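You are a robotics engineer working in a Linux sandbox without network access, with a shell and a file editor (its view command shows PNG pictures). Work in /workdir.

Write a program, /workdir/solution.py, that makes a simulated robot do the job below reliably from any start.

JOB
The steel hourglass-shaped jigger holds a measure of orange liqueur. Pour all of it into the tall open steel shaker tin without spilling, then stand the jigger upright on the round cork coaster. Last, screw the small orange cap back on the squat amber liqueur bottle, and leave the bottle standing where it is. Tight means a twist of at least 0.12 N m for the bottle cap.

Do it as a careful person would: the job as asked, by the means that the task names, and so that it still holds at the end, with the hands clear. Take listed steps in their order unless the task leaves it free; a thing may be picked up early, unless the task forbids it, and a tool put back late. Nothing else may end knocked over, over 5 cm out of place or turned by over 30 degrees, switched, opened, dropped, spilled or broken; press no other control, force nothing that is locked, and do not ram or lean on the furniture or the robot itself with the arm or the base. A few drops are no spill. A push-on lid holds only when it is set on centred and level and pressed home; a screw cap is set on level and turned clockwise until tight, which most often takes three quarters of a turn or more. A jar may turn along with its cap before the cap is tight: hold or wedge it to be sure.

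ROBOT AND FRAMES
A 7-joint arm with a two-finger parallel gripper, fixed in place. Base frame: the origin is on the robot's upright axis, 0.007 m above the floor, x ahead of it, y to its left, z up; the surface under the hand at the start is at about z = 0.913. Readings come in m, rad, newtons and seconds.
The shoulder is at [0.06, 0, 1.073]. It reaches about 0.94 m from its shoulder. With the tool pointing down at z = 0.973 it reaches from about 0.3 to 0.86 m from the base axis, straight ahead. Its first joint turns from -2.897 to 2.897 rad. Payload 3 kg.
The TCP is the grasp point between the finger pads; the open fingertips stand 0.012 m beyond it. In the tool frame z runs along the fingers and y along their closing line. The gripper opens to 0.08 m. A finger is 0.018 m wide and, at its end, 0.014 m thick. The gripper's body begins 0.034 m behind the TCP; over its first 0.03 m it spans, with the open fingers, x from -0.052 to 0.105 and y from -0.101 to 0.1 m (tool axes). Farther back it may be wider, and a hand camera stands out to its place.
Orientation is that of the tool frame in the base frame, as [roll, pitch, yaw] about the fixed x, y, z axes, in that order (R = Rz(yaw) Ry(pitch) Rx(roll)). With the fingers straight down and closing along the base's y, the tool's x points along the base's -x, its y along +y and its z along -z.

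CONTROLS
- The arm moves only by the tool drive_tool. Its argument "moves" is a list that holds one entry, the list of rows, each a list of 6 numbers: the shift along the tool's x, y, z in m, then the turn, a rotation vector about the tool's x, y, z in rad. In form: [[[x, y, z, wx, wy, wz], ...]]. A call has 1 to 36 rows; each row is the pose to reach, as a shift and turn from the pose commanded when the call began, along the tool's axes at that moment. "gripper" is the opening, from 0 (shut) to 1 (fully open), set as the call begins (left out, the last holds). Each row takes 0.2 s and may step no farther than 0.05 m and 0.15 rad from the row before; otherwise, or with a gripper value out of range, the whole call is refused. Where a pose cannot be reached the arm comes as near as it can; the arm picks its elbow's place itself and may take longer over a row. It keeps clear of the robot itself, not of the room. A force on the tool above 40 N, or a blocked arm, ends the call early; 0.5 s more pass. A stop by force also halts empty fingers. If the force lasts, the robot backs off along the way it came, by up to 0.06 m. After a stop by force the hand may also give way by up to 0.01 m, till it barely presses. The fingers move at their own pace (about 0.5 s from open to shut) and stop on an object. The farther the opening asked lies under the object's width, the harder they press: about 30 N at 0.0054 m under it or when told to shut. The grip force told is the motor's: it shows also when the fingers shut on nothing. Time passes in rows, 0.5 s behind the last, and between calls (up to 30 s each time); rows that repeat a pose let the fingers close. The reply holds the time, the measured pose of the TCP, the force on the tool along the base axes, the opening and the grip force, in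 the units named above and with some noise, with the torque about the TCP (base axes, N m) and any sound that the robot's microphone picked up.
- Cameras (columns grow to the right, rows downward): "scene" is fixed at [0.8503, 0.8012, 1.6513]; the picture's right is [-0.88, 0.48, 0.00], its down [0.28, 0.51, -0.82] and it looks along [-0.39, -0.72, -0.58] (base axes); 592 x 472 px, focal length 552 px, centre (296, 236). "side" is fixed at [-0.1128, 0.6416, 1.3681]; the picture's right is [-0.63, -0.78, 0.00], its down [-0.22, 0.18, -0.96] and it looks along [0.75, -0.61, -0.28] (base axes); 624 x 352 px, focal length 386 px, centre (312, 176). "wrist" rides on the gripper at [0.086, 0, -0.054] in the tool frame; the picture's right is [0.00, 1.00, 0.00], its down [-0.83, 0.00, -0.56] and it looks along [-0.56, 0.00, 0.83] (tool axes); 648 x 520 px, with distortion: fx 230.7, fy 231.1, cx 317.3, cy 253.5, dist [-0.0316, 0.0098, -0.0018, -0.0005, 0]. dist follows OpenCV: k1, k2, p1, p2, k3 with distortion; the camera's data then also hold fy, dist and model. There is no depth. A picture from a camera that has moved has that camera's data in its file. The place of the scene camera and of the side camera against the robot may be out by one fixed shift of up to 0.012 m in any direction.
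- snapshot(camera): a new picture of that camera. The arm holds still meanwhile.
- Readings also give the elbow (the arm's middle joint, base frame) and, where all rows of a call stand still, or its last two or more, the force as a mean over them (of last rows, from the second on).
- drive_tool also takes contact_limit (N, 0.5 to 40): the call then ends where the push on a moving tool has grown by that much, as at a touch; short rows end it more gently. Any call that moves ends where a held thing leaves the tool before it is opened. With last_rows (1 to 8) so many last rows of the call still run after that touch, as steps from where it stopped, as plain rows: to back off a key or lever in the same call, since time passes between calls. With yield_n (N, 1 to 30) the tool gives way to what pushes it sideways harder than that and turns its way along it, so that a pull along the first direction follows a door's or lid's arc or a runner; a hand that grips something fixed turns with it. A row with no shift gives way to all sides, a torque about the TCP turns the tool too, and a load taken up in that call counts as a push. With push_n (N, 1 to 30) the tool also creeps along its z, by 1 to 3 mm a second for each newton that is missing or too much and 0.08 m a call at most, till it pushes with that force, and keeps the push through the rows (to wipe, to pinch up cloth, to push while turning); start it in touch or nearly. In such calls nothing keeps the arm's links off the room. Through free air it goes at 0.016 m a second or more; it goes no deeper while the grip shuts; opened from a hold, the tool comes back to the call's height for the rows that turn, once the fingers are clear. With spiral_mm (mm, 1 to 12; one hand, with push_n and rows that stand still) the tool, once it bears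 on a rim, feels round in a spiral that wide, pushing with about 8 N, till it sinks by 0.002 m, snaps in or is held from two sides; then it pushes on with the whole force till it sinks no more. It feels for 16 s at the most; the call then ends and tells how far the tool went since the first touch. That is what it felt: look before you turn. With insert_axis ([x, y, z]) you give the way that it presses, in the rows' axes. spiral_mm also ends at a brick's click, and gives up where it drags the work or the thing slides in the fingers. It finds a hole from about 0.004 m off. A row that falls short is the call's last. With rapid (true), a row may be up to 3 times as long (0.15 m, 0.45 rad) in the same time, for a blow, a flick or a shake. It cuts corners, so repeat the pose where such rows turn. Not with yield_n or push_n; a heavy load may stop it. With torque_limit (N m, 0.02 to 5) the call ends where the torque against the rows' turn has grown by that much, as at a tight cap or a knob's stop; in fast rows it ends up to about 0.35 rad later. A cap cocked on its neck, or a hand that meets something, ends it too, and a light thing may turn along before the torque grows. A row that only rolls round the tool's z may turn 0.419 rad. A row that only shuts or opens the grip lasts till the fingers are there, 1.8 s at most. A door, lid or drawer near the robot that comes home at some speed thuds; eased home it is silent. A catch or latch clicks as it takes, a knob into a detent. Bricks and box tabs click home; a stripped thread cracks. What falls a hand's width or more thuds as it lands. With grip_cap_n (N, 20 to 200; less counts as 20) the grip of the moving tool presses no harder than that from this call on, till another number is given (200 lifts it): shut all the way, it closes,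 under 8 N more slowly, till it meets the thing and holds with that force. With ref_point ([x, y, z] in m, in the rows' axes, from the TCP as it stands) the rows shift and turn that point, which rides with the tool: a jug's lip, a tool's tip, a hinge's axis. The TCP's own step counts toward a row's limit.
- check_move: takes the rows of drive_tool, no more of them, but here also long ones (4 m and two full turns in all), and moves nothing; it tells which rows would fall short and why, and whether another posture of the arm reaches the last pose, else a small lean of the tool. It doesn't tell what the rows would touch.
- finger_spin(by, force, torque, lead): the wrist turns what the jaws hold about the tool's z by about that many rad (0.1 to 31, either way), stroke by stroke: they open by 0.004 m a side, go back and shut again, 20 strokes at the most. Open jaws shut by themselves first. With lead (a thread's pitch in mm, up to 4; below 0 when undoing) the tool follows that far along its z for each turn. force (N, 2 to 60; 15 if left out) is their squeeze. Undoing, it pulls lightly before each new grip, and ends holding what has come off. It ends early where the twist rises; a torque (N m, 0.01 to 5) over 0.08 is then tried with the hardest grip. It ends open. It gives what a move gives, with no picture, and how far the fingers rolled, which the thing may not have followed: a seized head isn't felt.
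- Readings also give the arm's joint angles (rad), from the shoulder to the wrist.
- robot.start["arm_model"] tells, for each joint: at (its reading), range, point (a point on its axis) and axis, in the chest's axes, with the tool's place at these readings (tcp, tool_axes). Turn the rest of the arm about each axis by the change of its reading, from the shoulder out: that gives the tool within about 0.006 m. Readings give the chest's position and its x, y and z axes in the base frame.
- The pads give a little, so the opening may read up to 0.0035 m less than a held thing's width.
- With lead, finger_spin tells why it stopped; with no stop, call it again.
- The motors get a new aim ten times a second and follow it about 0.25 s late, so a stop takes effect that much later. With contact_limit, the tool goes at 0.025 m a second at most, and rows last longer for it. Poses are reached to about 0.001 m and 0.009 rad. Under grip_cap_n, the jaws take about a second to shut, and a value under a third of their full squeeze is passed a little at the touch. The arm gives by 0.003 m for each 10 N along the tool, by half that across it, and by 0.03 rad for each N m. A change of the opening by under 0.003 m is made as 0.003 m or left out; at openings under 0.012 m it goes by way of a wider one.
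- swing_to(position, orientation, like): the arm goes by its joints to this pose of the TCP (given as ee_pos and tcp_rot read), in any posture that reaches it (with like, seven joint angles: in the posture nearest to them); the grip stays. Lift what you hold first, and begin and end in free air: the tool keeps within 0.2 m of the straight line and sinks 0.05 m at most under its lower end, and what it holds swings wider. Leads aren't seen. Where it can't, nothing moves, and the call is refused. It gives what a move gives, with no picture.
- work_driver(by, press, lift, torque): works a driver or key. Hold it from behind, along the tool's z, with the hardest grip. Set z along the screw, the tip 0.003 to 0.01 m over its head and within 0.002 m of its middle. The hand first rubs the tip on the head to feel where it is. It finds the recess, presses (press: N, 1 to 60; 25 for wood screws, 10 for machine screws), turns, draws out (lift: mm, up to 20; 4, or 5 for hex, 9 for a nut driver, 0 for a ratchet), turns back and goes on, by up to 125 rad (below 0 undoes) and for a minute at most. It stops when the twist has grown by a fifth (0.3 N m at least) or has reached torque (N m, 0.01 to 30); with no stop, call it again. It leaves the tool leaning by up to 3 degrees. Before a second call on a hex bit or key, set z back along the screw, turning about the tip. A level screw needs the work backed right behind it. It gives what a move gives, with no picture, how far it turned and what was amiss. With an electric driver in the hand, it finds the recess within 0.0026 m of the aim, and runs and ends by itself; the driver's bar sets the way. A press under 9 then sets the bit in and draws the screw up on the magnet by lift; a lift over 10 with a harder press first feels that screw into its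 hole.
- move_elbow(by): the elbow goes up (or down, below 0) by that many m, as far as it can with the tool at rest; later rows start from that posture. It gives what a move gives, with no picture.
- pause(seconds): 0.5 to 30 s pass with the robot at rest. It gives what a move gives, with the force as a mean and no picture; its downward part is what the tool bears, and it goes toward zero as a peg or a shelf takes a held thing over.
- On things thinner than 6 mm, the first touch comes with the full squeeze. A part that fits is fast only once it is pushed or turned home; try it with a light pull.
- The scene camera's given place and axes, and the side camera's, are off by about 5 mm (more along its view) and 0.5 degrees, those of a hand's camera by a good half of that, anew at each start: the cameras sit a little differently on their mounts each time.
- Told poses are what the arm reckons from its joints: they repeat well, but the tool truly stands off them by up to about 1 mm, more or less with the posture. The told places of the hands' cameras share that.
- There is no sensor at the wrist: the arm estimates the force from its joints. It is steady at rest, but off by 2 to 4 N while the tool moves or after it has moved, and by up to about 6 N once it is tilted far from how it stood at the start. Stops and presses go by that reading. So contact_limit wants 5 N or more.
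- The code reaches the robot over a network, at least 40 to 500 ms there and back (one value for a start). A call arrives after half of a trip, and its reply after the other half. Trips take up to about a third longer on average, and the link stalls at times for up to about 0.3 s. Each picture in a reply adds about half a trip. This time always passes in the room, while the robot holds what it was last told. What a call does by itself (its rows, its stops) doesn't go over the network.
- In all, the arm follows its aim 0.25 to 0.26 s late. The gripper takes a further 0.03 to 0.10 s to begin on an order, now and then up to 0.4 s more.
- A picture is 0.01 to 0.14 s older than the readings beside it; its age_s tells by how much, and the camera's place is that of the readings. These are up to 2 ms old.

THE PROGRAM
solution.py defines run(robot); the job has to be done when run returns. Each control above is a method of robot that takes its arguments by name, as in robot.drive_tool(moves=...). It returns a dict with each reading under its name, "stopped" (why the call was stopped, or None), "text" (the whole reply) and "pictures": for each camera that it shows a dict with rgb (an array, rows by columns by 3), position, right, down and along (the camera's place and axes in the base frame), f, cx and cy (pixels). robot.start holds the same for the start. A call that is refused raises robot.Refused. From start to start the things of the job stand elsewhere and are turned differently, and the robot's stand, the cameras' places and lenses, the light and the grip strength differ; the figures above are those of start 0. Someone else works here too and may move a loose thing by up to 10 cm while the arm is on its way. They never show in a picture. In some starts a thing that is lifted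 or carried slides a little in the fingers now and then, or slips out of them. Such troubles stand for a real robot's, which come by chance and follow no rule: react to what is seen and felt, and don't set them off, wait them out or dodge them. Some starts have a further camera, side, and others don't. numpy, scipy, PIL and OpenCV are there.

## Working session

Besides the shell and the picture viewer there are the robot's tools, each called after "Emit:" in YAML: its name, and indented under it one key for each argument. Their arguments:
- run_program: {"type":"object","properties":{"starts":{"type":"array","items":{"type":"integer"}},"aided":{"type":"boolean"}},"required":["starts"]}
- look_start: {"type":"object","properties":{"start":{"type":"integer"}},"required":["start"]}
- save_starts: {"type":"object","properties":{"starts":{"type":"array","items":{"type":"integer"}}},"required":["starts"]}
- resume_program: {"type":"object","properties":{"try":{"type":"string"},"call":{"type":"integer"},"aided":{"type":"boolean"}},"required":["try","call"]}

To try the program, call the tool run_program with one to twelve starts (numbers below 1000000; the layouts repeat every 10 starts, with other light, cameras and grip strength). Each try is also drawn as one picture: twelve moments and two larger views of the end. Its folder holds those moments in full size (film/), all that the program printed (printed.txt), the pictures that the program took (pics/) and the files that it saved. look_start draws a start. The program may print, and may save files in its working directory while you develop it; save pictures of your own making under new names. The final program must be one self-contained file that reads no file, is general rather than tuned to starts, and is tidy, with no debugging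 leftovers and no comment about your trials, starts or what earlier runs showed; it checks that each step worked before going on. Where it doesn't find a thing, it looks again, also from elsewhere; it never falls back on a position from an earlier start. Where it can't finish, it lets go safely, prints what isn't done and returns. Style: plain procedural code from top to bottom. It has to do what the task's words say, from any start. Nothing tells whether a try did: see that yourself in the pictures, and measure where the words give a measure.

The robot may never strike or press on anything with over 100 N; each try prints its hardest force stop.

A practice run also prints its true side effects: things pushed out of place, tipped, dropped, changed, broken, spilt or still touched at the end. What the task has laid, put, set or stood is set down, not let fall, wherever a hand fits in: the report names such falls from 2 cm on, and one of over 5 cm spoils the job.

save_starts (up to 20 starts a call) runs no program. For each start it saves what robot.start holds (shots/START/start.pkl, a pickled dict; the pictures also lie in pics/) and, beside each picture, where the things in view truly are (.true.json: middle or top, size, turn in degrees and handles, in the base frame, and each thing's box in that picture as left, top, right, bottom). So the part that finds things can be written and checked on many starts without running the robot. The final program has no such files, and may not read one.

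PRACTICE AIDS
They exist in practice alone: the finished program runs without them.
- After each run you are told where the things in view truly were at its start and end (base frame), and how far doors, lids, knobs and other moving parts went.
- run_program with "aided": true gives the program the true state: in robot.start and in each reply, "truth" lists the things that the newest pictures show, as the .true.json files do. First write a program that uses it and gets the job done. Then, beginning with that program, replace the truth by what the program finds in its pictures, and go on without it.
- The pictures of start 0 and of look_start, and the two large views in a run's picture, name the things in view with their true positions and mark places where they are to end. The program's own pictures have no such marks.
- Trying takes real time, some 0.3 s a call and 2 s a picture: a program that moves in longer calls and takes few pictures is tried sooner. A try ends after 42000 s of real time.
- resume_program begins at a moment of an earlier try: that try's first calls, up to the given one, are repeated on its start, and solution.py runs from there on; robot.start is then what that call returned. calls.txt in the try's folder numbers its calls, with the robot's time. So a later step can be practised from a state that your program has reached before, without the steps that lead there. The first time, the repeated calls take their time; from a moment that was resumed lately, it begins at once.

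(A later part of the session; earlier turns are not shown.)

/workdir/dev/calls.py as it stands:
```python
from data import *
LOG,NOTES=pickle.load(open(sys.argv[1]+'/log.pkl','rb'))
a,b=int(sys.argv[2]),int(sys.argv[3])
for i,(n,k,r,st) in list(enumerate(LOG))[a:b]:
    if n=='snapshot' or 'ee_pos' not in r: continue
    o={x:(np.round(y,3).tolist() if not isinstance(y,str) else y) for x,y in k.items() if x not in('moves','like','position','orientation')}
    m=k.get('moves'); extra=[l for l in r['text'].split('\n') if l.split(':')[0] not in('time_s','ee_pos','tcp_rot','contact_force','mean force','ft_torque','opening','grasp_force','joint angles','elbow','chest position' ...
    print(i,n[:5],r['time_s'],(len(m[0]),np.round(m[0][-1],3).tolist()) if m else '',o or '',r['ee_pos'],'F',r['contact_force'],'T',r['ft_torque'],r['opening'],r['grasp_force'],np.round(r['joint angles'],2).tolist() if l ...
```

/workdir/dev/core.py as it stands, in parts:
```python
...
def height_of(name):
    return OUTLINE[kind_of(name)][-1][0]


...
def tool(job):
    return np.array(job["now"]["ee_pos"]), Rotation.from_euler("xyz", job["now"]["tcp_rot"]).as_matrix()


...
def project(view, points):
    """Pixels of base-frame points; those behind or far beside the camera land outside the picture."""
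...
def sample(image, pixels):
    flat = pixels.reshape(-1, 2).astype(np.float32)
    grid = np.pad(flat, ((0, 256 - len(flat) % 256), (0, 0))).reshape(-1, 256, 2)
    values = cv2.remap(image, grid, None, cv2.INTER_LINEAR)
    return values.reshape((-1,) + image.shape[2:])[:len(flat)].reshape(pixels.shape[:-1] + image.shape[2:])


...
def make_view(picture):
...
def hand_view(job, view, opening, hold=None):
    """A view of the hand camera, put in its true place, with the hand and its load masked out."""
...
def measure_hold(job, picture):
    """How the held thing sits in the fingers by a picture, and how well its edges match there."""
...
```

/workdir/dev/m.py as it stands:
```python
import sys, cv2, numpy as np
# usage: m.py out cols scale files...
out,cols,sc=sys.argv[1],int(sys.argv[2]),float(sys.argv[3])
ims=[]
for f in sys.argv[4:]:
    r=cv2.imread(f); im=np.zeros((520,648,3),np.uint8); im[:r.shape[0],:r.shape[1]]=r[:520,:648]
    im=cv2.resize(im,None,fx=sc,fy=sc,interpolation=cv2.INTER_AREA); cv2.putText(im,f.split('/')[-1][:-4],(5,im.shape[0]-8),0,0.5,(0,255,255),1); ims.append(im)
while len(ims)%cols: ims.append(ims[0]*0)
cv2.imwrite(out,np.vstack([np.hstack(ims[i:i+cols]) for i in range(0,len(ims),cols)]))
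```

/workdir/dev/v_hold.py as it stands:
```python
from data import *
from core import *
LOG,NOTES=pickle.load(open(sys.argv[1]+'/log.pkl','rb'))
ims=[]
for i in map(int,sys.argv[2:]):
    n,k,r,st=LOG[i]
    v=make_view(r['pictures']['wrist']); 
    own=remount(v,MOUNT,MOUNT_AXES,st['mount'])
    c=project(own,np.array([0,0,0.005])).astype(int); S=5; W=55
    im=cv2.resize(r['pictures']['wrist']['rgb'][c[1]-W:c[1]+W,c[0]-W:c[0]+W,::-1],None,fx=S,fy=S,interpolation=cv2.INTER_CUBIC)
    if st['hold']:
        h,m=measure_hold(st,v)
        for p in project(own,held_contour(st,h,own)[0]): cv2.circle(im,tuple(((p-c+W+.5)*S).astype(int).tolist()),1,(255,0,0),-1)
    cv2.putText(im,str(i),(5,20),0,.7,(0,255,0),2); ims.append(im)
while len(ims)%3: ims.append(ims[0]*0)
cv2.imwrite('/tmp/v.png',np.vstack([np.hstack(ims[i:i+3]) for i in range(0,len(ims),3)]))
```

Emit:
run_program:
  starts: [4,19,3,12]
  aided: true

```text
start 4: the program ran to its end; ended at 523 s after 334 calls; force stops 0; side effects: none; picture: runs/016_start4/film.png
truly, at the start (base frame, m): jigger middle [0.616, 0.257, 0.982], turned 46.0 degrees; shaker tin middle [0.894, 0.363, 1.004], turned 105.0 degrees; coaster top [0.505, 0.382, 0.927], turned -82.0 degrees; orange liqueur bottle middle [0.849, -0.023, 1.03], turned -91.0 degrees; martini glass middle [0.393, 0.522, 1.003], turned 117.0 degrees
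truly, at the end (base frame, m): jigger middle [0.499, 0.381, 0.988], turned 68.0 degrees; shaker tin middle [0.894, 0.363, 1.004], turned 105.0 degrees; coaster top [0.505, 0.382, 0.927], turned -82.0 degrees; orange liqueur bottle middle [0.85, -0.025, 1.03], turned -117.0 degrees; bottle pourer middle [0.889, 0.124, 1.294], turned -133.0 degrees; bottle cap middle [0.85, -0.025, 1.13], turned -59.0 degrees
Done.

start 19: the program ran to its end; ended at 341 s after 184 calls; force stops 0; side effects: liqueur/cap tipped; picture: runs/016_start19/film.png
truly, at the start (base frame, m): jigger middle [0.484, 0.145, 0.99], turned -32.0 degrees; shaker tin middle [0.74, 0.225, 1.012], turned -35.0 degrees; coaster top [0.466, 0.319, 0.935], turned 123.0 degrees; orange liqueur bottle middle [0.715, -0.017, 1.038], turned 68.0 degrees
truly, at the end (base frame, m): jigger middle [0.459, 0.316, 0.996], turned 38.0 degrees; shaker tin middle [0.74, 0.225, 1.012], turned -35.0 degrees; coaster top [0.466, 0.319, 0.935], turned 123.0 degrees; orange liqueur bottle middle [0.715, -0.017, 1.038], turned 68.0 degrees
Trouble: the arm was held up on its way.
Trouble: the arm was held up on its way.
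Trouble: the arm was held up on its way.
Not done: the cap is not tight on the bottle.

start 3: the program ran to its end; ended at 264 s after 142 calls; force stops 0; side effects: jigger tipped; jigger on the floor; jigger was dropped, not set down; picture: runs/016_start3/film.png
truly, at the start (base frame, m): jigger middle [0.636, 0.068, 0.971], turned -145.0 degrees; shaker tin middle [0.853, 0.293, 0.993], turned -165.0 degrees; coaster top [0.468, 0.213, 0.916], turned -84.0 degrees; orange liqueur bottle middle [0.735, -0.056, 1.019], turned 113.0 degrees
truly, at the end (base frame, m): jigger middle [0.717, -0.642, 0.051], turned 161.0 degrees; shaker tin middle [0.853, 0.293, 0.993], turned -165.0 degrees; coaster top [0.468, 0.213, 0.916], turned -84.0 degrees; orange liqueur bottle middle [0.735, -0.056, 1.019], turned 113.0 degrees
Trouble: the arm was held up on its way.
Trouble: the arm was held up on its way.
Trouble: the arm was held up on its way.
Not done: the jigger does not stand on the coaster; the cap is not tight on the bottle.

start 12: the program ran to its end; ended at 501 s after 309 calls; force stops 0; side effects: none; picture: runs/016_start12/film.png
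truly, at the start (base frame, m): jigger middle [0.656, 0.132, 0.981], turned 29.0 degrees; shaker tin middle [0.683, 0.297, 1.003], turned -41.0 degrees; coaster top [0.472, 0.363, 0.926], turned -136.0 degrees; orange liqueur bottle middle [0.784, 0.18, 1.029], turned -81.0 degrees
truly, at the end (base frame, m): jigger middle [0.475, 0.362, 0.987], turned 50.0 degrees; shaker tin middle [0.683, 0.297, 1.003], turned -41.0 degrees; coaster top [0.472, 0.363, 0.926], turned -136.0 degrees; orange liqueur bottle middle [0.782, 0.184, 1.029], turned -91.0 degrees; bottle pourer middle [0.895, 0.108, 1.293], turned -135.0 degrees; bottle cap middle [0.782, 0.184, 1.13], turned 108.0 degrees
Done.
```

```bash
cd /workdir/dev; export OMP_NUM_THREADS=1 OPENBLAS_NUM_THREADS=1; grep -v -E " (find|things|grip) " ../runs/016_start3/notes.txt | cut -c1-170 | tail -32; echo;  grep -v -E " (find|things|grip) " ../runs/016_start19/notes.txt | cut -c1-170 | tail -16
```

```text
37 t=76 hold jigger [-0.0698  0.0005  0.0335] [ 0.9363 -0.0057 -0.3512] 0.60 0.0186 TRUE [0.636, 0.069, 1.161] 2
37 t=76 watch tin [0.8551 0.2949 0.9093] 0.74 0.98 106.00 TRUE [0.853, 0.293, 0.993] 0
37 t=76 carry tin 3.70 
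39 t=79 hold jigger [-0.0698  0.0003  0.0334] [ 0.9365 -0.0035 -0.3507] 0.56 0.0186 TRUE [0.635, 0.069, 1.163] 8
39 t=79 watch tin [0.8548 0.2947 0.9093] 0.75 0.98 106.00 TRUE [0.853, 0.293, 0.993] 0
41 t=83 hold jigger [-0.0702  0.0001  0.0322] [ 0.9401 -0.0016 -0.3408] 0.55 0.0186 TRUE [0.677, 0.233, 1.162] 8
41 t=83 watch tin [0.855  0.2936 0.9092] 0.86 0.98 77.84 TRUE [0.853, 0.293, 0.993] 0
43 t=87 hold jigger [-0.0688 -0.0002  0.0375] [ 0.9229  0.0006 -0.385 ] 0.58 0.0186 TRUE [0.721, 0.396, 1.162] 8
43 t=87 watch tin [0.8543 0.294  0.9096] 0.76 0.98 56.04 TRUE [0.853, 0.293, 0.993] 0
45 t=89 hold jigger [-0.0688  0.0003  0.0422] [ 0.9104  0.0002 -0.4138] 0.49 0.0182 TRUE [0.719, 0.397, 1.162] 11
45 t=89 watch tin [0.8544 0.2938 0.9095] 0.78 0.98 63.93 TRUE [0.853, 0.293, 0.993] 0
47 t=92 hold jigger [-0.0696  0.0008  0.0426] [ 0.9125 -0.0005 -0.409 ] 0.53 0.0182 TRUE [0.776, 0.337, 1.164] 13
47 t=92 shift tin [0.8544 0.2938 0.9095] [-0.0009  0.0002 -0.0005] TRUE [0.853, 0.293, 0.993] 0
49 t=96 hold jigger [-0.0698  0.001   0.0426] [ 0.9127 -0.0033 -0.4086] 0.49 0.0182 TRUE [0.776, 0.337, 1.046] 12
49 t=96 watch tin [0.8538 0.2927 0.9094] 0.83 0.98 66.00 TRUE [0.853, 0.293, 0.993] 0
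49 t=96 shift tin [0.8539 0.2927 0.9093] [-0.0005 -0.0011 -0.0002] TRUE [0.853, 0.293, 0.993] 0
52 t=106 hold jigger [-0.07    0.0001  0.0378] [ 0.9268 -0.0001 -0.3754] 0.60 0.0182 TRUE [0.848, 0.329, 1.136] 125
52 t=106 tilt 116.59 
55 t=115 hold jigger [-0.0705  0.0004  0.037 ] [ 0.9289 -0.0046 -0.3703] 0.50 0.0182 TRUE [0.775, 0.337, 1.165] 12
55 t=115 carry coaster 2.11 
57 t=119 hold jigger [-0.0679  0.0005  0.0405] [ 0.9082 -0.0054 -0.4185] 0.49 0.0182 TRUE [0.685, 0.295, 1.167] 10
59 t=123 hold jigger [-0.0679  0.0007  0.0424] [ 0.9108 -0.0048 -0.4128] 0.46 0.0182 TRUE [0.609, 0.181, 1.166] 13
61 t=129 STOPPED stopped in row 1: the held thing left the tool; the commanded pose is now the measured one 
61 t=129 TROUBLE the arm was held up on its way 
95 t=178 REFUSED swing_to it found no way there; nothing moved 
97 t=187 REFUSED swing_to it found no way there; nothing moved 
99 t=192 REFUSED swing_to it found no way there; nothing moved 
100 t=194 TROUBLE the arm was held up on its way 
135 t=244 REFUSED swing_to it found no way there; nothing moved 
137 t=253 REFUSED swing_to it found no way there; nothing moved 
139 t=258 REFUSED swing_to it found no way there; nothing moved 
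140 t=260 TROUBLE the arm was held up on its way 

98 t=195 shift cap [0.6421 0.3201 0.929 ] [ 0.0007 -0.001   0.0005] TRUE [0.642, 0.32, 0.941] 0
100 t=198 watch cap [0.6421 0.3205 0.9286] 0.76 0.98 113.00 TRUE [0.642, 0.32, 0.941] 0
100 t=198 shift cap [0.6427 0.3202 0.928 ] [ 0.0005  0.     -0.001 ] TRUE [0.642, 0.32, 0.941] 0
102 t=200 watch cap [0.6428 0.3202 0.9284] 0.80 0.98 113.00 TRUE [0.642, 0.32, 0.941] 0
102 t=200 shift cap [0.6424 0.3203 0.9286] [-0.0003  0.0001  0.0006] TRUE [0.642, 0.32, 0.941] 0
105 t=204 hold cap [0.0005 0.0002 0.0178] [-0.0194  0.0047 -0.9998] 0.78 0.0311 TRUE [0.643, 0.32, 0.941] 0
107 t=207 hold cap [0.0002 0.0001 0.018 ] [-0.0164  0.0097 -0.9998] 0.79 0.0311 TRUE [0.642, 0.32, 0.972] 0
107 t=207 carry bottle 1.54 
108 t=207 STOPPED stopped in row 11: the held thing left the tool; the commanded pose is now the measured one 
108 t=211 TROUBLE the arm was held up on its way 
141 t=260 REFUSED swing_to it found no way there; nothing moved 
143 t=270 REFUSED swing_to it found no way there; nothing moved 
144 t=274 TROUBLE the arm was held up on its way 
179 t=323 REFUSED swing_to it found no way there; nothing moved 
181 t=332 REFUSED swing_to it found no way there; nothing moved 
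182 t=336 TROUBLE the arm was held up on its way 
```

```bash
cd /workdir/dev; sed -n '/grip cap/,$p' ../runs/016_start4/notes.txt | grep -v -E " (find|things|grip) " | cut -c1-190 | tail -52
```

```text
109 t=189 carry bottle inf 
113 t=201 REFUSED swing_to it found no way there; nothing moved 
115 t=206 REFUSED swing_to it found no way there; nothing moved 
117 t=214 carry bottle 1.69 
118 t=214 hold cap [-0.005  -0.0001  0.0171] [ 0.3867  0.0124 -0.9221] 0.77 0.0308 TRUE [0.664, 0.063, 1.413] 1
118 t=214 watch bottle [ 0.8495 -0.0233  0.9208] 0.62 0.92 136.00 TRUE [0.849, -0.023, 1.03] 0
120 t=217 hold cap [-0.0056 -0.0001  0.0179] [ 0.3782  0.0179 -0.9255] 0.75 0.0308 TRUE [0.682, 0.021, 1.411] 2
120 t=217 watch bottle [ 0.8504 -0.023   0.9209] 0.56 0.89 133.00 TRUE [0.849, -0.023, 1.03] 0
122 t=219 hold cap [-0.0062 -0.0001  0.0182] [ 0.381   0.0212 -0.9243] 0.74 0.0308 TRUE [0.701, -0.019, 1.413] 3
122 t=219 watch bottle [ 0.8522 -0.0262  0.9208] 0.60 0.28 131.00 TRUE [0.849, -0.023, 1.03] 0
124 t=223 hold cap [-0.0059  0.0002  0.0179] [ 0.3862  0.0203 -0.9222] 0.71 0.0308 TRUE [0.821, -0.023, 1.255] 3
124 t=223 watch bottle [ 0.8512 -0.0258  0.9207] 0.52 0.34 78.00 TRUE [0.849, -0.023, 1.03] 0
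126 t=225 hold cap [-0.006  -0.0001  0.0183] [ 0.3762  0.0217 -0.9263] 0.69 0.0308 TRUE [0.851, -0.023, 1.184] 2
126 t=225 watch bottle [ 0.8513 -0.0237  0.9209] 0.59 0.72 88.11 TRUE [0.849, -0.023, 1.03] 0
126 t=225 shift bottle [ 0.8502 -0.0229  0.9258] [-0.0007  0.0013  0.005 ] TRUE [0.849, -0.023, 1.03] 0
128 t=227 hold cap [-0.0055 -0.0001  0.0182] [ 0.3686  0.0226 -0.9293] 0.68 0.0308 TRUE [0.85, -0.021, 1.174] 3
128 t=227 watch bottle [ 0.8507 -0.0233  0.9259] 0.76 0.81 78.50 TRUE [0.849, -0.023, 1.03] 0
128 t=227 shift bottle [ 0.8507 -0.023   0.9266] [ 0.0004 -0.0001  0.0008] TRUE [0.849, -0.023, 1.03] 0
130 t=230 STOPPED stopped in row 20: the force on the tool changed by as much as was asked; the commanded pose now lies on the row's line, as far along as the tool got 
131 t=234 STOPPED stopped in row 5: the force on the tool changed by as much as was asked; the commanded pose now lies on the row's line, as far along as the tool got 
131 t=236 sunk [-0.0001  0.0008 -0.0195] 
132 t=236 hold cap [-0.0054 -0.0003  0.0183] [ 0.3334  0.023  -0.9425] 0.73 0.0308 TRUE [0.85, -0.022, 1.136] 1
138 t=245 twist -0.0325 (0.10 -1.60 15.40) [ 0.8489 -0.0232  1.1431] 0.0308 
141 t=249 cap [ 0.8506 -0.0244  1.1245] (0.73 0.50 111.00) [-0.0003  0.0034 -0.0004] TRUE [0.85, -0.023, 1.135] -92.0 rel 118.0 tilt 0
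157 t=270 twist 0.034 (1.10 1.20 16.40) [ 0.8494 -0.0241  1.1427] 0.0308 
160 t=275 cap [ 0.8513 -0.0238  1.1241] (0.73 0.50 111.00) [-0.0003 -0.0011 -0.0006] TRUE [0.85, -0.024, 1.135] -92.0 rel 91.0 tilt 0
168 t=286 twist -0.045 (0.80 1.20 15.70) [ 0.8508 -0.0236  1.1427] 0.0313 
171 t=291 cap [ 0.851  -0.0236  1.1241] (0.70 0.50 111.00) [ 0.     -0.0002  0.0003] TRUE [0.85, -0.023, 1.134] -92.0 rel 62.0 tilt 0
179 t=302 twist -0.04 (1.00 1.90 16.20) [ 0.8508 -0.0236  1.1415] 0.0313 
182 t=307 cap [ 0.8502 -0.0246  1.1236] (0.69 0.50 112.00) [ 0.0004  0.0014 -0.0002] TRUE [0.85, -0.023, 1.134] -92.0 rel 31.0 tilt 0
190 t=318 twist -0.0069 (-4.00 2.80 14.60) [ 0.8494 -0.0238  1.1409] 0.0313 
193 t=323 cap [ 0.8502 -0.0239  1.1228] (0.67 0.50 111.00) [ 0.0004 -0.0015  0.0003] TRUE [0.85, -0.023, 1.134] -92.0 rel 0.0 tilt 0
201 t=334 twist 0.002 (2.40 2.10 16.00) [ 0.8497 -0.0236  1.1409] 0.0311 
204 t=339 cap [ 0.8502 -0.0236  1.1225] (0.70 0.50 111.00) [-0.0003 -0.0011  0.0005] TRUE [0.85, -0.023, 1.133] -92.0 rel 328.0 tilt 0
212 t=350 twist 0.035 (0.80 1.40 15.90) [ 0.8502 -0.0237  1.1397] 0.0308 
215 t=355 cap [ 0.8501 -0.0244  1.1222] (0.71 0.50 111.00) [ 0.      0.001  -0.0007] TRUE [0.85, -0.023, 1.133] -92.0 rel 296.0 tilt 0
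223 t=367 twist 0.0297 (1.30 1.30 15.70) [ 0.8486 -0.0237  1.1402] 0.0313 
226 t=371 cap [ 0.8498 -0.0247  1.122 ] (0.68 0.50 111.00) [ 0.0008  0.0002 -0.0003] TRUE [0.85, -0.023, 1.133] -92.0 rel 266.0 tilt 0
234 t=383 twist 0.0197 (-2.30 3.80 14.90) [ 0.8484 -0.0239  1.1397] 0.0313 
237 t=387 cap [ 0.85   -0.0249  1.1214] (0.69 0.50 111.00) [ 0.0006  0.0001 -0.0001] TRUE [0.85, -0.023, 1.132] -92.0 rel 236.0 tilt 0
245 t=399 twist 0.0242 (-0.10 2.80 15.80) [ 0.8482 -0.024   1.1388] 0.0313 
248 t=403 cap [ 0.8502 -0.024   1.121 ] (0.67 0.50 111.00) [ 0.0001 -0.0016  0.0003] TRUE [0.85, -0.024, 1.132] -92.0 rel 204.0 tilt 0
256 t=415 twist 0.0151 (-0.80 -0.80 14.40) [ 0.8499 -0.0239  1.1391] 0.0311 
259 t=419 cap [ 0.8502 -0.0253  1.1207] (0.67 0.50 112.00) [0.0004 0.0014 0.0011] TRUE [0.85, -0.024, 1.132] -92.0 rel 173.0 tilt 0
267 t=431 twist 0.0501 (2.60 0.20 15.60) [ 0.8488 -0.0254  1.138 ] 0.0308 
270 t=436 cap [ 0.8499 -0.0266  1.1204] (0.68 0.50 109.00) [ 0.0004  0.0022 -0.0004] TRUE [0.85, -0.025, 1.131] -94.0 rel 144.0 tilt 0
286 t=457 twist 0.0474 (-3.40 0.10 16.30) [ 0.8486 -0.0257  1.1383] 0.0313 
289 t=462 cap [ 0.8498 -0.0268  1.1203] (0.71 0.50 97.00) [ 0.0011 -0.0009 -0.0003] TRUE [0.85, -0.025, 1.131] -94.0 rel 114.0 tilt 0
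297 t=473 twist 0.0477 (1.00 3.20 16.40) [ 0.8488 -0.0257  1.1377] 0.0313 
300 t=478 cap [ 0.8498 -0.0263  1.1194] (0.69 0.50 110.00) [ 0.0005 -0.0018 -0.0002] TRUE [0.85, -0.026, 1.131] -94.0 rel 84.0 tilt 0
316 t=499 twist 0.21 (0.40 5.50 16.40) [ 0.8485 -0.0248  1.1367] 0.0313 
329 t=514 last twist 0.21 
```

```bash
cd /workdir/dev; export OMP_NUM_THREADS=1 OPENBLAS_NUM_THREADS=1; cat > t_hold.py <<'E'
from data import *
from core import *
np.set_printoptions(precision=1)
LOG,NOTES=pickle.load(open(sys.argv[1]+'/log.pkl','rb'))
for i,(n,k,r,st) in enumerate(LOG):
    if st and st['hold'] and (len(sys.argv)<3 or st['hold']['name']==sys.argv[2]):
        v=make_view(r['pictures']['wrist']); h,m=measure_hold(st,v)
        w=h['foot']+(0.0775 if h['name']=='jigger' else 0.0118)*h['axis']
        p,R=tool(st); tr=[t for t in r.get('truth',[]) if t['name']==('jigger' if h['name']=='jigger' else 'bottle cap')]
        c=h['foot']+height_of(h['name'])/2*h['axis']
        print(i,st['now']['time_s'],st['now']['opening'],f"m {m:.2f} pitch {np.arctan2(-h['axis'][2],h['axis'][0]):.3f} hand {np.arctan2(-R[2,2],R[2,0]):.3f} side {h['axis'][1]:.3f} waist {w*1e3} mid {c*1e3} tilt {np.degrees(np.arccos((R@h['axis'])[2])):.1f}",*(('TRUE',tr[0]['tilt'],(tr[0]['centre']-p)@R*1e3) if tr else ''))
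E
python3 t_hold.py ../runs/016_start3; python3 calls.py ../runs/016_start3 56 63 | cut -c1-400
sed -i 's/S=5; W=55/S,W=(5,55) if st["hold"] and st["hold"]["name"]=="cap" else (1.5,180)/; s/c=project(own,np.array(\[0,0,0.005\])).astype(int)/c=project(own,np.array([0,0,0.005])).astype(int)-[0,0 if st["hold"] and st["hold"]["name"]=="cap" else 50]/' v_hold.py; python3 v_hold.py ../runs/016_start3 33 35 37 43 47 59
```

```text
33 67.6 0.0186 m 0.54 pitch 0.205 hand 0.220 side -0.003 waist [1.9 0.  0.2] mid [-14.4   0.1   3.6] tilt 0.8 TRUE 0 [-10.6   0.3   2.2]
35 70.4 0.0186 m 0.50 pitch 0.244 hand 0.215 side -0.002 waist [ 2.8 -0.4  1.9] mid [-13.4  -0.3   5.9] tilt 1.7 TRUE 1 [-10.5   0.    2.1]
37 75.6 0.0186 m 0.60 pitch 0.359 hand 0.248 side -0.006 waist [2.7 0.1 6.3] mid [-12.8   0.2  12.2] tilt 6.4 TRUE 2 [-10.4  -0.5   2.7]
39 79.2 0.0186 m 0.56 pitch 0.358 hand 0.360 side -0.003 waist [2.8 0.  6.2] mid [-12.8   0.1  12.1] tilt 0.2 TRUE 8 [-10.4   0.1   2.6]
41 83.3 0.0186 m 0.55 pitch 0.348 hand 0.356 side -0.002 waist [ 2.7 -0.1  5.8] mid [-13.   -0.   11.4] tilt 0.5 TRUE 8 [-10.3   0.6   2.4]
43 87.3 0.0186 m 0.58 pitch 0.395 hand 0.351 side 0.001 waist [ 2.7 -0.1  7.7] mid [-12.7  -0.2  14.1] tilt 2.5 TRUE 8 [-10.8  -0.1   2.4]
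45 89.4 0.0182 m 0.49 pitch 0.427 hand 0.393 side 0.000 waist [ 1.7  0.3 10.2] mid [-13.4   0.3  17. ] tilt 1.9 TRUE 11 [-12.1  -0.5   2.7]
47 92.4 0.0182 m 0.53 pitch 0.421 hand 0.428 side -0.001 waist [ 1.1  0.7 10.9] mid [-14.1   0.8  17.8] tilt 0.4 TRUE 13 [-12.    0.4   2.8]
49 95.9 0.0182 m 0.49 pitch 0.421 hand 0.421 side -0.003 waist [ 1.   0.7 10.9] mid [-14.2   0.8  17.7] tilt 0.3 TRUE 12 [-11.2   0.1   2.6]
52 105.7 0.0182 m 0.60 pitch 0.385 hand 2.481 side -0.000 waist [1.9 0.1 8.7] mid [-13.6   0.1  15. ] tilt 116.6 TRUE 125 [-10.7  -0.    2.9]
55 114.8 0.0182 m 0.50 pitch 0.379 hand 0.417 side -0.005 waist [1.5 0.1 8.3] mid [-13.9   0.2  14.4] tilt 2.2 TRUE 12 [-11.5  -0.3   2.9]
57 119.2 0.0182 m 0.49 pitch 0.432 hand 0.386 side -0.005 waist [2.5 0.1 8.1] mid [-12.7   0.2  15.1] tilt 2.6 TRUE 10 [-10.7  -0.5   3. ]
59 122.8 0.0182 m 0.46 pitch 0.426 hand 0.430 side -0.005 waist [ 2.6  0.3 10.4] mid [-12.5   0.4  17.3] tilt 0.3 TRUE 13 [-10.7  -0.2   2.8]
56 drive 119.2 (9, [-0.035, 0.047, -0.081, 0.002, 0.037, 0.003])  [0.6862, 0.2944, 1.1781] F [-2.0, 1.3, -1.8] T [0.11, -0.42, -0.27] 0.0182 36.1  
58 drive 122.8 (11, [-0.026, 0.118, -0.064, -0.252, -0.044, 0.109])  [0.6107, 0.1801, 1.1769] F [-1.9, 2.1, -2.6] T [0.05, -0.46, -0.28] 0.0182 35.8  
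60 drive 128.6 (22, [-0.006, 0.065, -0.015, -1.128, 0.009, 0.513])  [0.5747, 0.1232, 1.177] F [-5.0, 1.2, -5.8] T [-0.61, -0.39, 0.44] 0.0179 35.7  
61 drive 129.2 (22, [0.024, 0.037, 0.051, -1.128, 0.006, 0.508])  [0.5747, 0.1232, 1.1771] F [-4.9, 1.0, -5.2] T [-0.61, -0.38, 0.43] 0.0 25.1  heard: thud | stopped in row 1: the held thing left the tool; the commanded pose is now the measured one
62 pause 131.9  {'seconds': 2} [0.5747, 0.1232, 1.1771] F [-5.0, 0.9, -5.1] T [-0.6, -0.38, 0.44] 0.0 25.0  heard: thud
```

View /tmp/v.png

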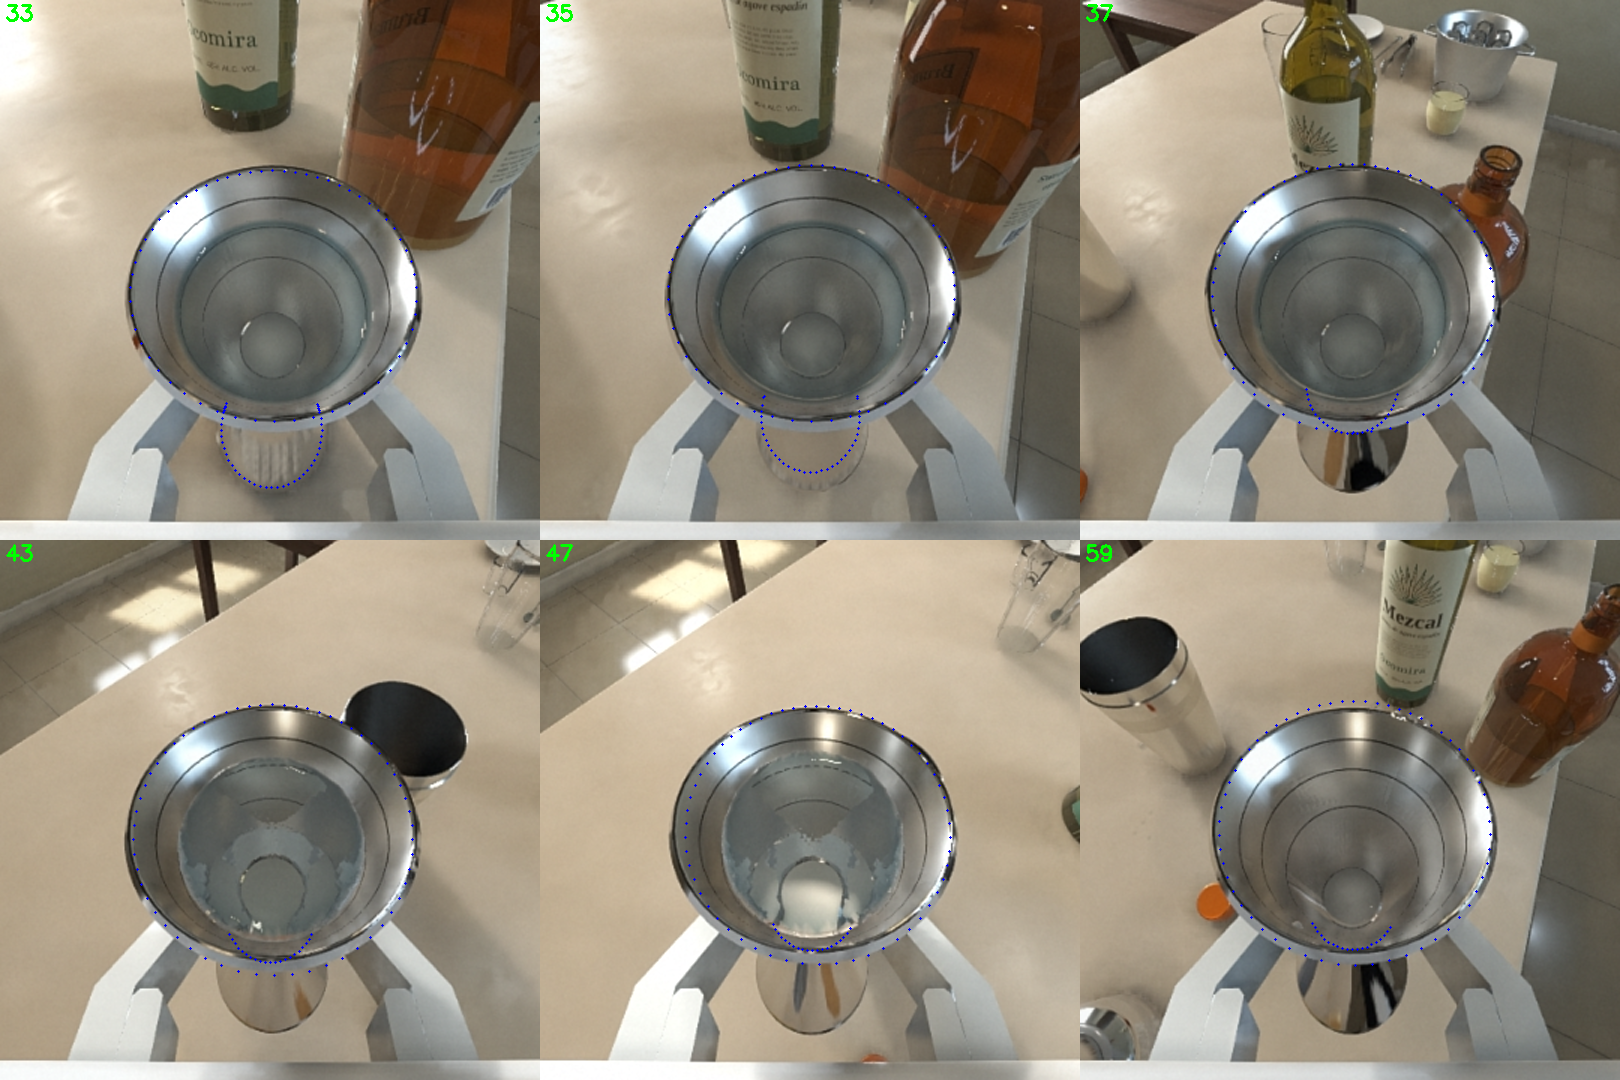

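```bash
cd /workdir/dev; export OMP_NUM_THREADS=1 OPENBLAS_NUM_THREADS=1; cat > t3.py <<'E'
from data import *
from core import *
np.set_printoptions(precision=2)
for run,a,b in(('016_start3',88,101),('016_start19',136,145),('016_start4',109,118),('015_start4',56,65)):
    LOG,NOTES=pickle.load(open('../runs/'+run+'/log.pkl','rb')); print(run)
    for i in range(a,b):
        n,k,r,st=LOG[i]
        if n!='snapshot': print(i,n[:5],np.array(k['like']) if 'like' in k else '',np.array(k.get('position',[])),'->',np.array(r.get('joint angles',[])),r.get('time_s'),[l for l in r.get('text','').split('\n') if 'reach' in l or 'short' in l])
E
python3 t3.py | cut -c1-330; grep things ../runs/016_start19/notes.txt | cut -c1-600; grep "find cap" ../runs/016_start19/notes.txt;  grep "find jigger" ../runs/016_start3/notes.txt
```

```text
016_start3
89 swing [ 0.65 -0.17 -0.    1.64  0.    1.   -3.14] [0.54 0.36 1.41] -> [ 0.65 -0.17  0.    1.64 -0.    1.   -3.14] 173.7 []
91 swing [ 1.   -0.17 -0.    1.64  0.    1.   -3.14] [0.38 0.5  1.41] -> [ 0.96 -0.17  0.04  1.64  0.01  1.   -3.15] 175.5 []
93 swing [ 1.6  -0.17 -0.    1.64  0.    1.   -3.14] [0.04 0.6  1.41] -> [ 1.55 -0.17  0.04  1.65  0.    1.   -3.15] 177.6 []
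95 swing [ 1.63 -0.17  0.03  1.54  0.    1.3  -2.1 ] [0.01 0.56 1.41] -> [] None []
96 drive  [] -> [ 1.77 -0.17 -0.09  1.54 -0.02  1.29 -2.08] 187.3 []
97 swing [ 1.72 -0.17  0.02  1.45  0.    1.59 -1.05] [-0.02  0.51  1.41] -> [] None []
98 drive  [] -> [ 2.86 -0.3  -0.87  1.44 -0.3   1.61 -0.91] 192.4 []
99 swing [ 1.8  -0.17  0.    1.39  0.    1.86 -0.  ] [-0.04  0.45  1.41] -> [] None []
100 drive  [] -> [ 2.86 -0.3  -0.87  1.44 -0.3   1.61 -0.91] 193.7 ["out of reach, approached as far as the arm can: row 2 (row 2: the arm would meet the robot's body; short by 0.003 m and 0.052 rad)"]
016_start19
137 swing [ 1.   -0.15 -0.    1.57 -0.    1.05 -3.14] [0.38 0.5  1.43] -> [ 0.96 -0.15  0.04  1.57  0.01  1.05 -3.15] 258.0 []
139 swing [ 1.6  -0.15 -0.    1.57 -0.    1.05 -3.14] [0.04 0.6  1.43] -> [ 1.63 -0.15 -0.02  1.57 -0.01  1.05 -3.14] 260.3 []
141 swing [ 1.69 -0.14 -0.02  1.45 -0.01  1.35 -2.09] [0.01 0.56 1.43] -> [] None []
142 drive  [] -> [ 1.81 -0.14 -0.12  1.45 -0.03  1.35 -2.08] 269.8 []
143 swing [ 1.74 -0.13 -0.01  1.35 -0.    1.65 -1.05] [-0.02  0.51  1.43] -> [] None []
144 drive  [] -> [ 2.85 -0.24 -0.91  1.37 -0.28  1.61 -1.11] 274.4 ["out of reach, approached as far as the arm can: row 11 (row 11: the arm would meet the robot's body; short by 0.007 m and 0.122 rad)"]
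016_start4
110 drive  [] -> [0.24 0.1  0.05 1.48 0.41 1.52 1.64] 195.0 []
111 drive  [] -> [ 0.19 -0.    0.01  1.2   0.45  1.91  1.73] 198.1 []
112 swing [-0.01  0.41  0.48  0.6   0.09  2.13  0.61] [0.58 0.19 1.42] -> [0.04 0.39 0.36 0.62 0.15 2.12 0.59] 200.6 []
113 swing [-0.11  0.39  0.53  0.71 -0.01  2.01 -0.72] [0.62 0.16 1.4 ] -> [] None []
114 drive  [] -> [-0.12  0.39  0.55  0.71 -0.02  2.01 -0.71] 205.6 []
115 swing [-0.11  0.55  0.71  0.44 -0.28  2.03 -2.06] [0.66 0.13 1.41] -> [] None []
116 drive  [] -> [-0.1   0.52  0.62  0.49 -0.19  2.   -2.07] 210.8 []
117 swing [-1.16  0.49  1.73  1.21 -0.47  1.52 -3.28] [0.66 0.06 1.42] -> [-1.16  0.49  1.73  1.22 -0.47  1.51 -3.28] 214.1 []
015_start4
57 drive  [] -> [ 1.32  0.02 -0.84  1.63 -1.28  0.48 -1.76] 110.3 []
58 swing [ 0.76  0.07 -0.3   1.43 -0.51  0.88 -1.05] [0.69 0.27 1.42] -> [ 0.95  0.07 -0.5   1.43 -0.48  0.87 -1.06] 112.9 []
59 swing [ 0.22  0.19  0.24  1.08  0.02  1.39 -0.07] [0.65 0.28 1.42] -> [] None []
60 drive  [] -> [ 0.82  0.2  -0.49  1.08  0.21  1.4  -0.15] 118.5 []
61 swing [-0.31  0.17  0.79  1.22  0.61  1.45  0.95] [0.58 0.35 1.42] -> [] None []
62 drive  [] -> [ 0.72  0.14 -0.41  1.21  0.82  1.54  0.87] 123.7 []
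63 swing [-0.92  0.03  1.3   1.63  1.45  1.53  1.52] [0.52 0.39 1.42] -> [] None []
64 drive  [] -> [ 0.68  0.01 -0.33  1.63  1.48  1.55  1.52] 128.5 []
20 t=27 things {'coaster': array([0.4641, 0.3198, 0.9282]), 'tin': array([0.7405, 0.2262, 0.9271]), 'bottle': array([ 0.7158, -0.0168,  0.9282]), 'mezcal': array([0.8349, 0.0497, 0.9291]), 'cap': array([0.6414, 0.3212, 0.9284]), 'strainer': array([0.5499, 0.425 , 0.9282]), 'martini': array([0.3448, 0.4529, 0.9285]), 'martini 2': array([0.4204, 0.5398, 0.9276]), 'jigger': array([0.4833, 0.1459, 0.928 ]), 'pint': array([1.108 , 0.0455, 0.9283])} 0.93 
130 t=246 things {'coaster': array([0.4644, 0.3195, 0.9278]), 'tin': array([0.7412, 0.2265, 0.9262]), 'bottle': array([ 0.716 , -0.0172,  0.9276]), 'mezcal': array([0.8349, 0.0497, 0.9293]), 'strainer': array([0.5501, 0.4252, 0.9279]), 'martini': array([0.345 , 0.453 , 0.9284]), 'martini 2': array([0.4204, 0.5401, 0.9269]), 'pint': array([1.1081, 0.0455, 0.9284]), 'jigger': array([0.4596, 0.3178, 0.9335])} 0.93 
140 t=260 things {'coaster': array([0.4646, 0.3197, 0.9271]), 'tin': array([0.7412, 0.227 , 0.9262]), 'bottle': array([ 0.7158, -0.0171,  0.9276]), 'mezcal': array([0.8349, 0.0495, 0.9292]), 'strainer': array([0.5503, 0.4254, 0.9278]), 'martini': array([0.345 , 0.4529, 0.9283]), 'martini 2': array([0.4203, 0.5404, 0.9264]), 'pint': array([1.1085, 0.0449, 0.9279]), 'jigger': array([0.4596, 0.3173, 0.9332])} 0.93 
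166 t=304 things {'coaster': array([0.4645, 0.3195, 0.9269]), 'tin': array([0.7414, 0.2263, 0.9263]), 'bottle': array([ 0.7158, -0.017 ,  0.9277]), 'mezcal': array([0.8347, 0.0498, 0.9295]), 'strainer': array([0.5498, 0.425 , 0.9281]), 'martini': array([0.3449, 0.4527, 0.9285]), 'martini 2': array([0.4202, 0.5402, 0.9264]), 'pint': array([1.1081, 0.0456, 0.9281]), 'jigger': array([0.4593, 0.3178, 0.933 ])} 0.93 
178 t=323 things {'coaster': array([0.4646, 0.32  , 0.9264]), 'tin': array([0.7409, 0.227 , 0.9265]), 'bottle': array([ 0.7155, -0.0168,  0.928 ]), 'mezcal': array([0.8346, 0.0497, 0.9294]), 'strainer': array([0.5498, 0.4252, 0.9282]), 'martini': array([0.345 , 0.4528, 0.9285]), 'martini 2': array([0.4206, 0.541 , 0.9262]), 'pint': array([1.1083, 0.0453, 0.9279]), 'jigger': array([0.4594, 0.3175, 0.933 ])} 0.93 
20 t=27 find cap (([0.6414 0.3212 0.9284] 0.78 1.00) ([0.6414 0.3212 0.9284] 0.78 1.00) ([-0.0432  0.7227  0.9283] 0.39 0.0052)) 
130 t=246 find cap (([0.8967 0.2601 0.9285] 0.76 0.21) ([-0.0428  0.7226  0.9282] 0.41 0.0052) ([0.1856 0.6827 0.9276] 0.31 0.0034)) 
140 t=260 find cap (([0.8967 0.2602 0.9287] 0.79 0.19) ([-0.0431  0.7228  0.9282] 0.40 0.003) ([0.0287 0.6555 0.9285] 0.34 0.0026)) 
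166 t=304 find cap (([0.8964 0.2596 0.9285] 0.76 0.21) ([-0.0428  0.7224  0.9282] 0.38 0.0052) ([0.1566 0.6577 0.928 ] 0.33 0.0034)) 
178 t=323 find cap (([0.8964 0.2597 0.9286] 0.78 0.19) ([-0.0431  0.7225  0.9283] 0.38 0.003) ([0.0319 0.6554 0.928 ] 0.33 0.0026)) 
18 t=23 find jigger (([0.6369 0.068  0.9098] 0.51 1.00) ([ 1.1472 -0.2579  0.9101] 0.15 0.99) ([ 1.1273 -0.2875  0.9101] 0.11 0.97)) 
84 t=164 find jigger (([ 1.1479 -0.2593  0.9101] 0.18 0.99) ([ 1.1076 -0.3222  0.9101] 0.11 0.99) ([ 1.1173 -0.3701  0.91  ] 0.0877 0.99)) 
94 t=178 find jigger (([ 1.1486 -0.2607  0.9097] 0.16 1.00) ([ 1.0807 -0.3172  0.91  ] 0.14 1.00) ([ 1.1174 -0.3694  0.9098] 0.083 1.00)) 
122 t=225 find jigger (([ 1.1453 -0.259   0.9101] 0.18 0.99) ([ 1.0809 -0.3166  0.91  ] 0.14 0.99) ([ 1.1384 -0.323   0.9098] 0.11 0.99)) 
134 t=244 find jigger (([ 1.0855 -0.3353  0.9098] 0.14 1.00) ([ 1.1168 -0.2921  0.9099] 0.0987 1.00) ([ 1.1168 -0.3697  0.9099] 0.0949 1.00)) 
```

```bash
cd /workdir/dev; export OMP_NUM_THREADS=1 OPENBLAS_NUM_THREADS=1; cat > v_at.py <<'E'
from data import *
from core import *
run=sys.argv[1]; P=np.array(eval(sys.argv[2])); W=int(sys.argv[3]); ims=[]
LOG,NOTES=pickle.load(open(run+'/log.pkl','rb')); last=[l[3] for l in LOG if l[3]][-1]
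for i in range(int(sys.argv[4]),int(sys.argv[5])):
    n,k,r,st=LOG[i]
    if n!='snapshot': continue
    v=hand_view(last,make_view(r['pictures']['wrist']),.08); c=project(v,P)
    if sample(v['open'],c[None])[0]<.5: continue
    im=cv2.resize(cv2.getRectSubPix(np.ascontiguousarray(r['pictures']['wrist']['rgb'][...,::-1]),(2*W,2*W),tuple(c)),(260,260),interpolation=cv2.INTER_CUBIC)
    cv2.putText(im,str(i),(5,20),0,.6,(0,255,0),2); ims.append(im)
while len(ims)%5: ims.append(ims[0]*0)
cv2.imwrite('/tmp/v.png',np.vstack([np.hstack(ims[i:i+5]) for i in range(0,len(ims),5)]))
E
python3 v_at.py ../runs/016_start19 "[.8967,.26,.94]" 25 109 131; python3 m.py /tmp/w.png 3 0.75 $(ls ../runs/016_start19/pics/*wrist.png | sed -n 2,7p)
```

```text
(no output)
```

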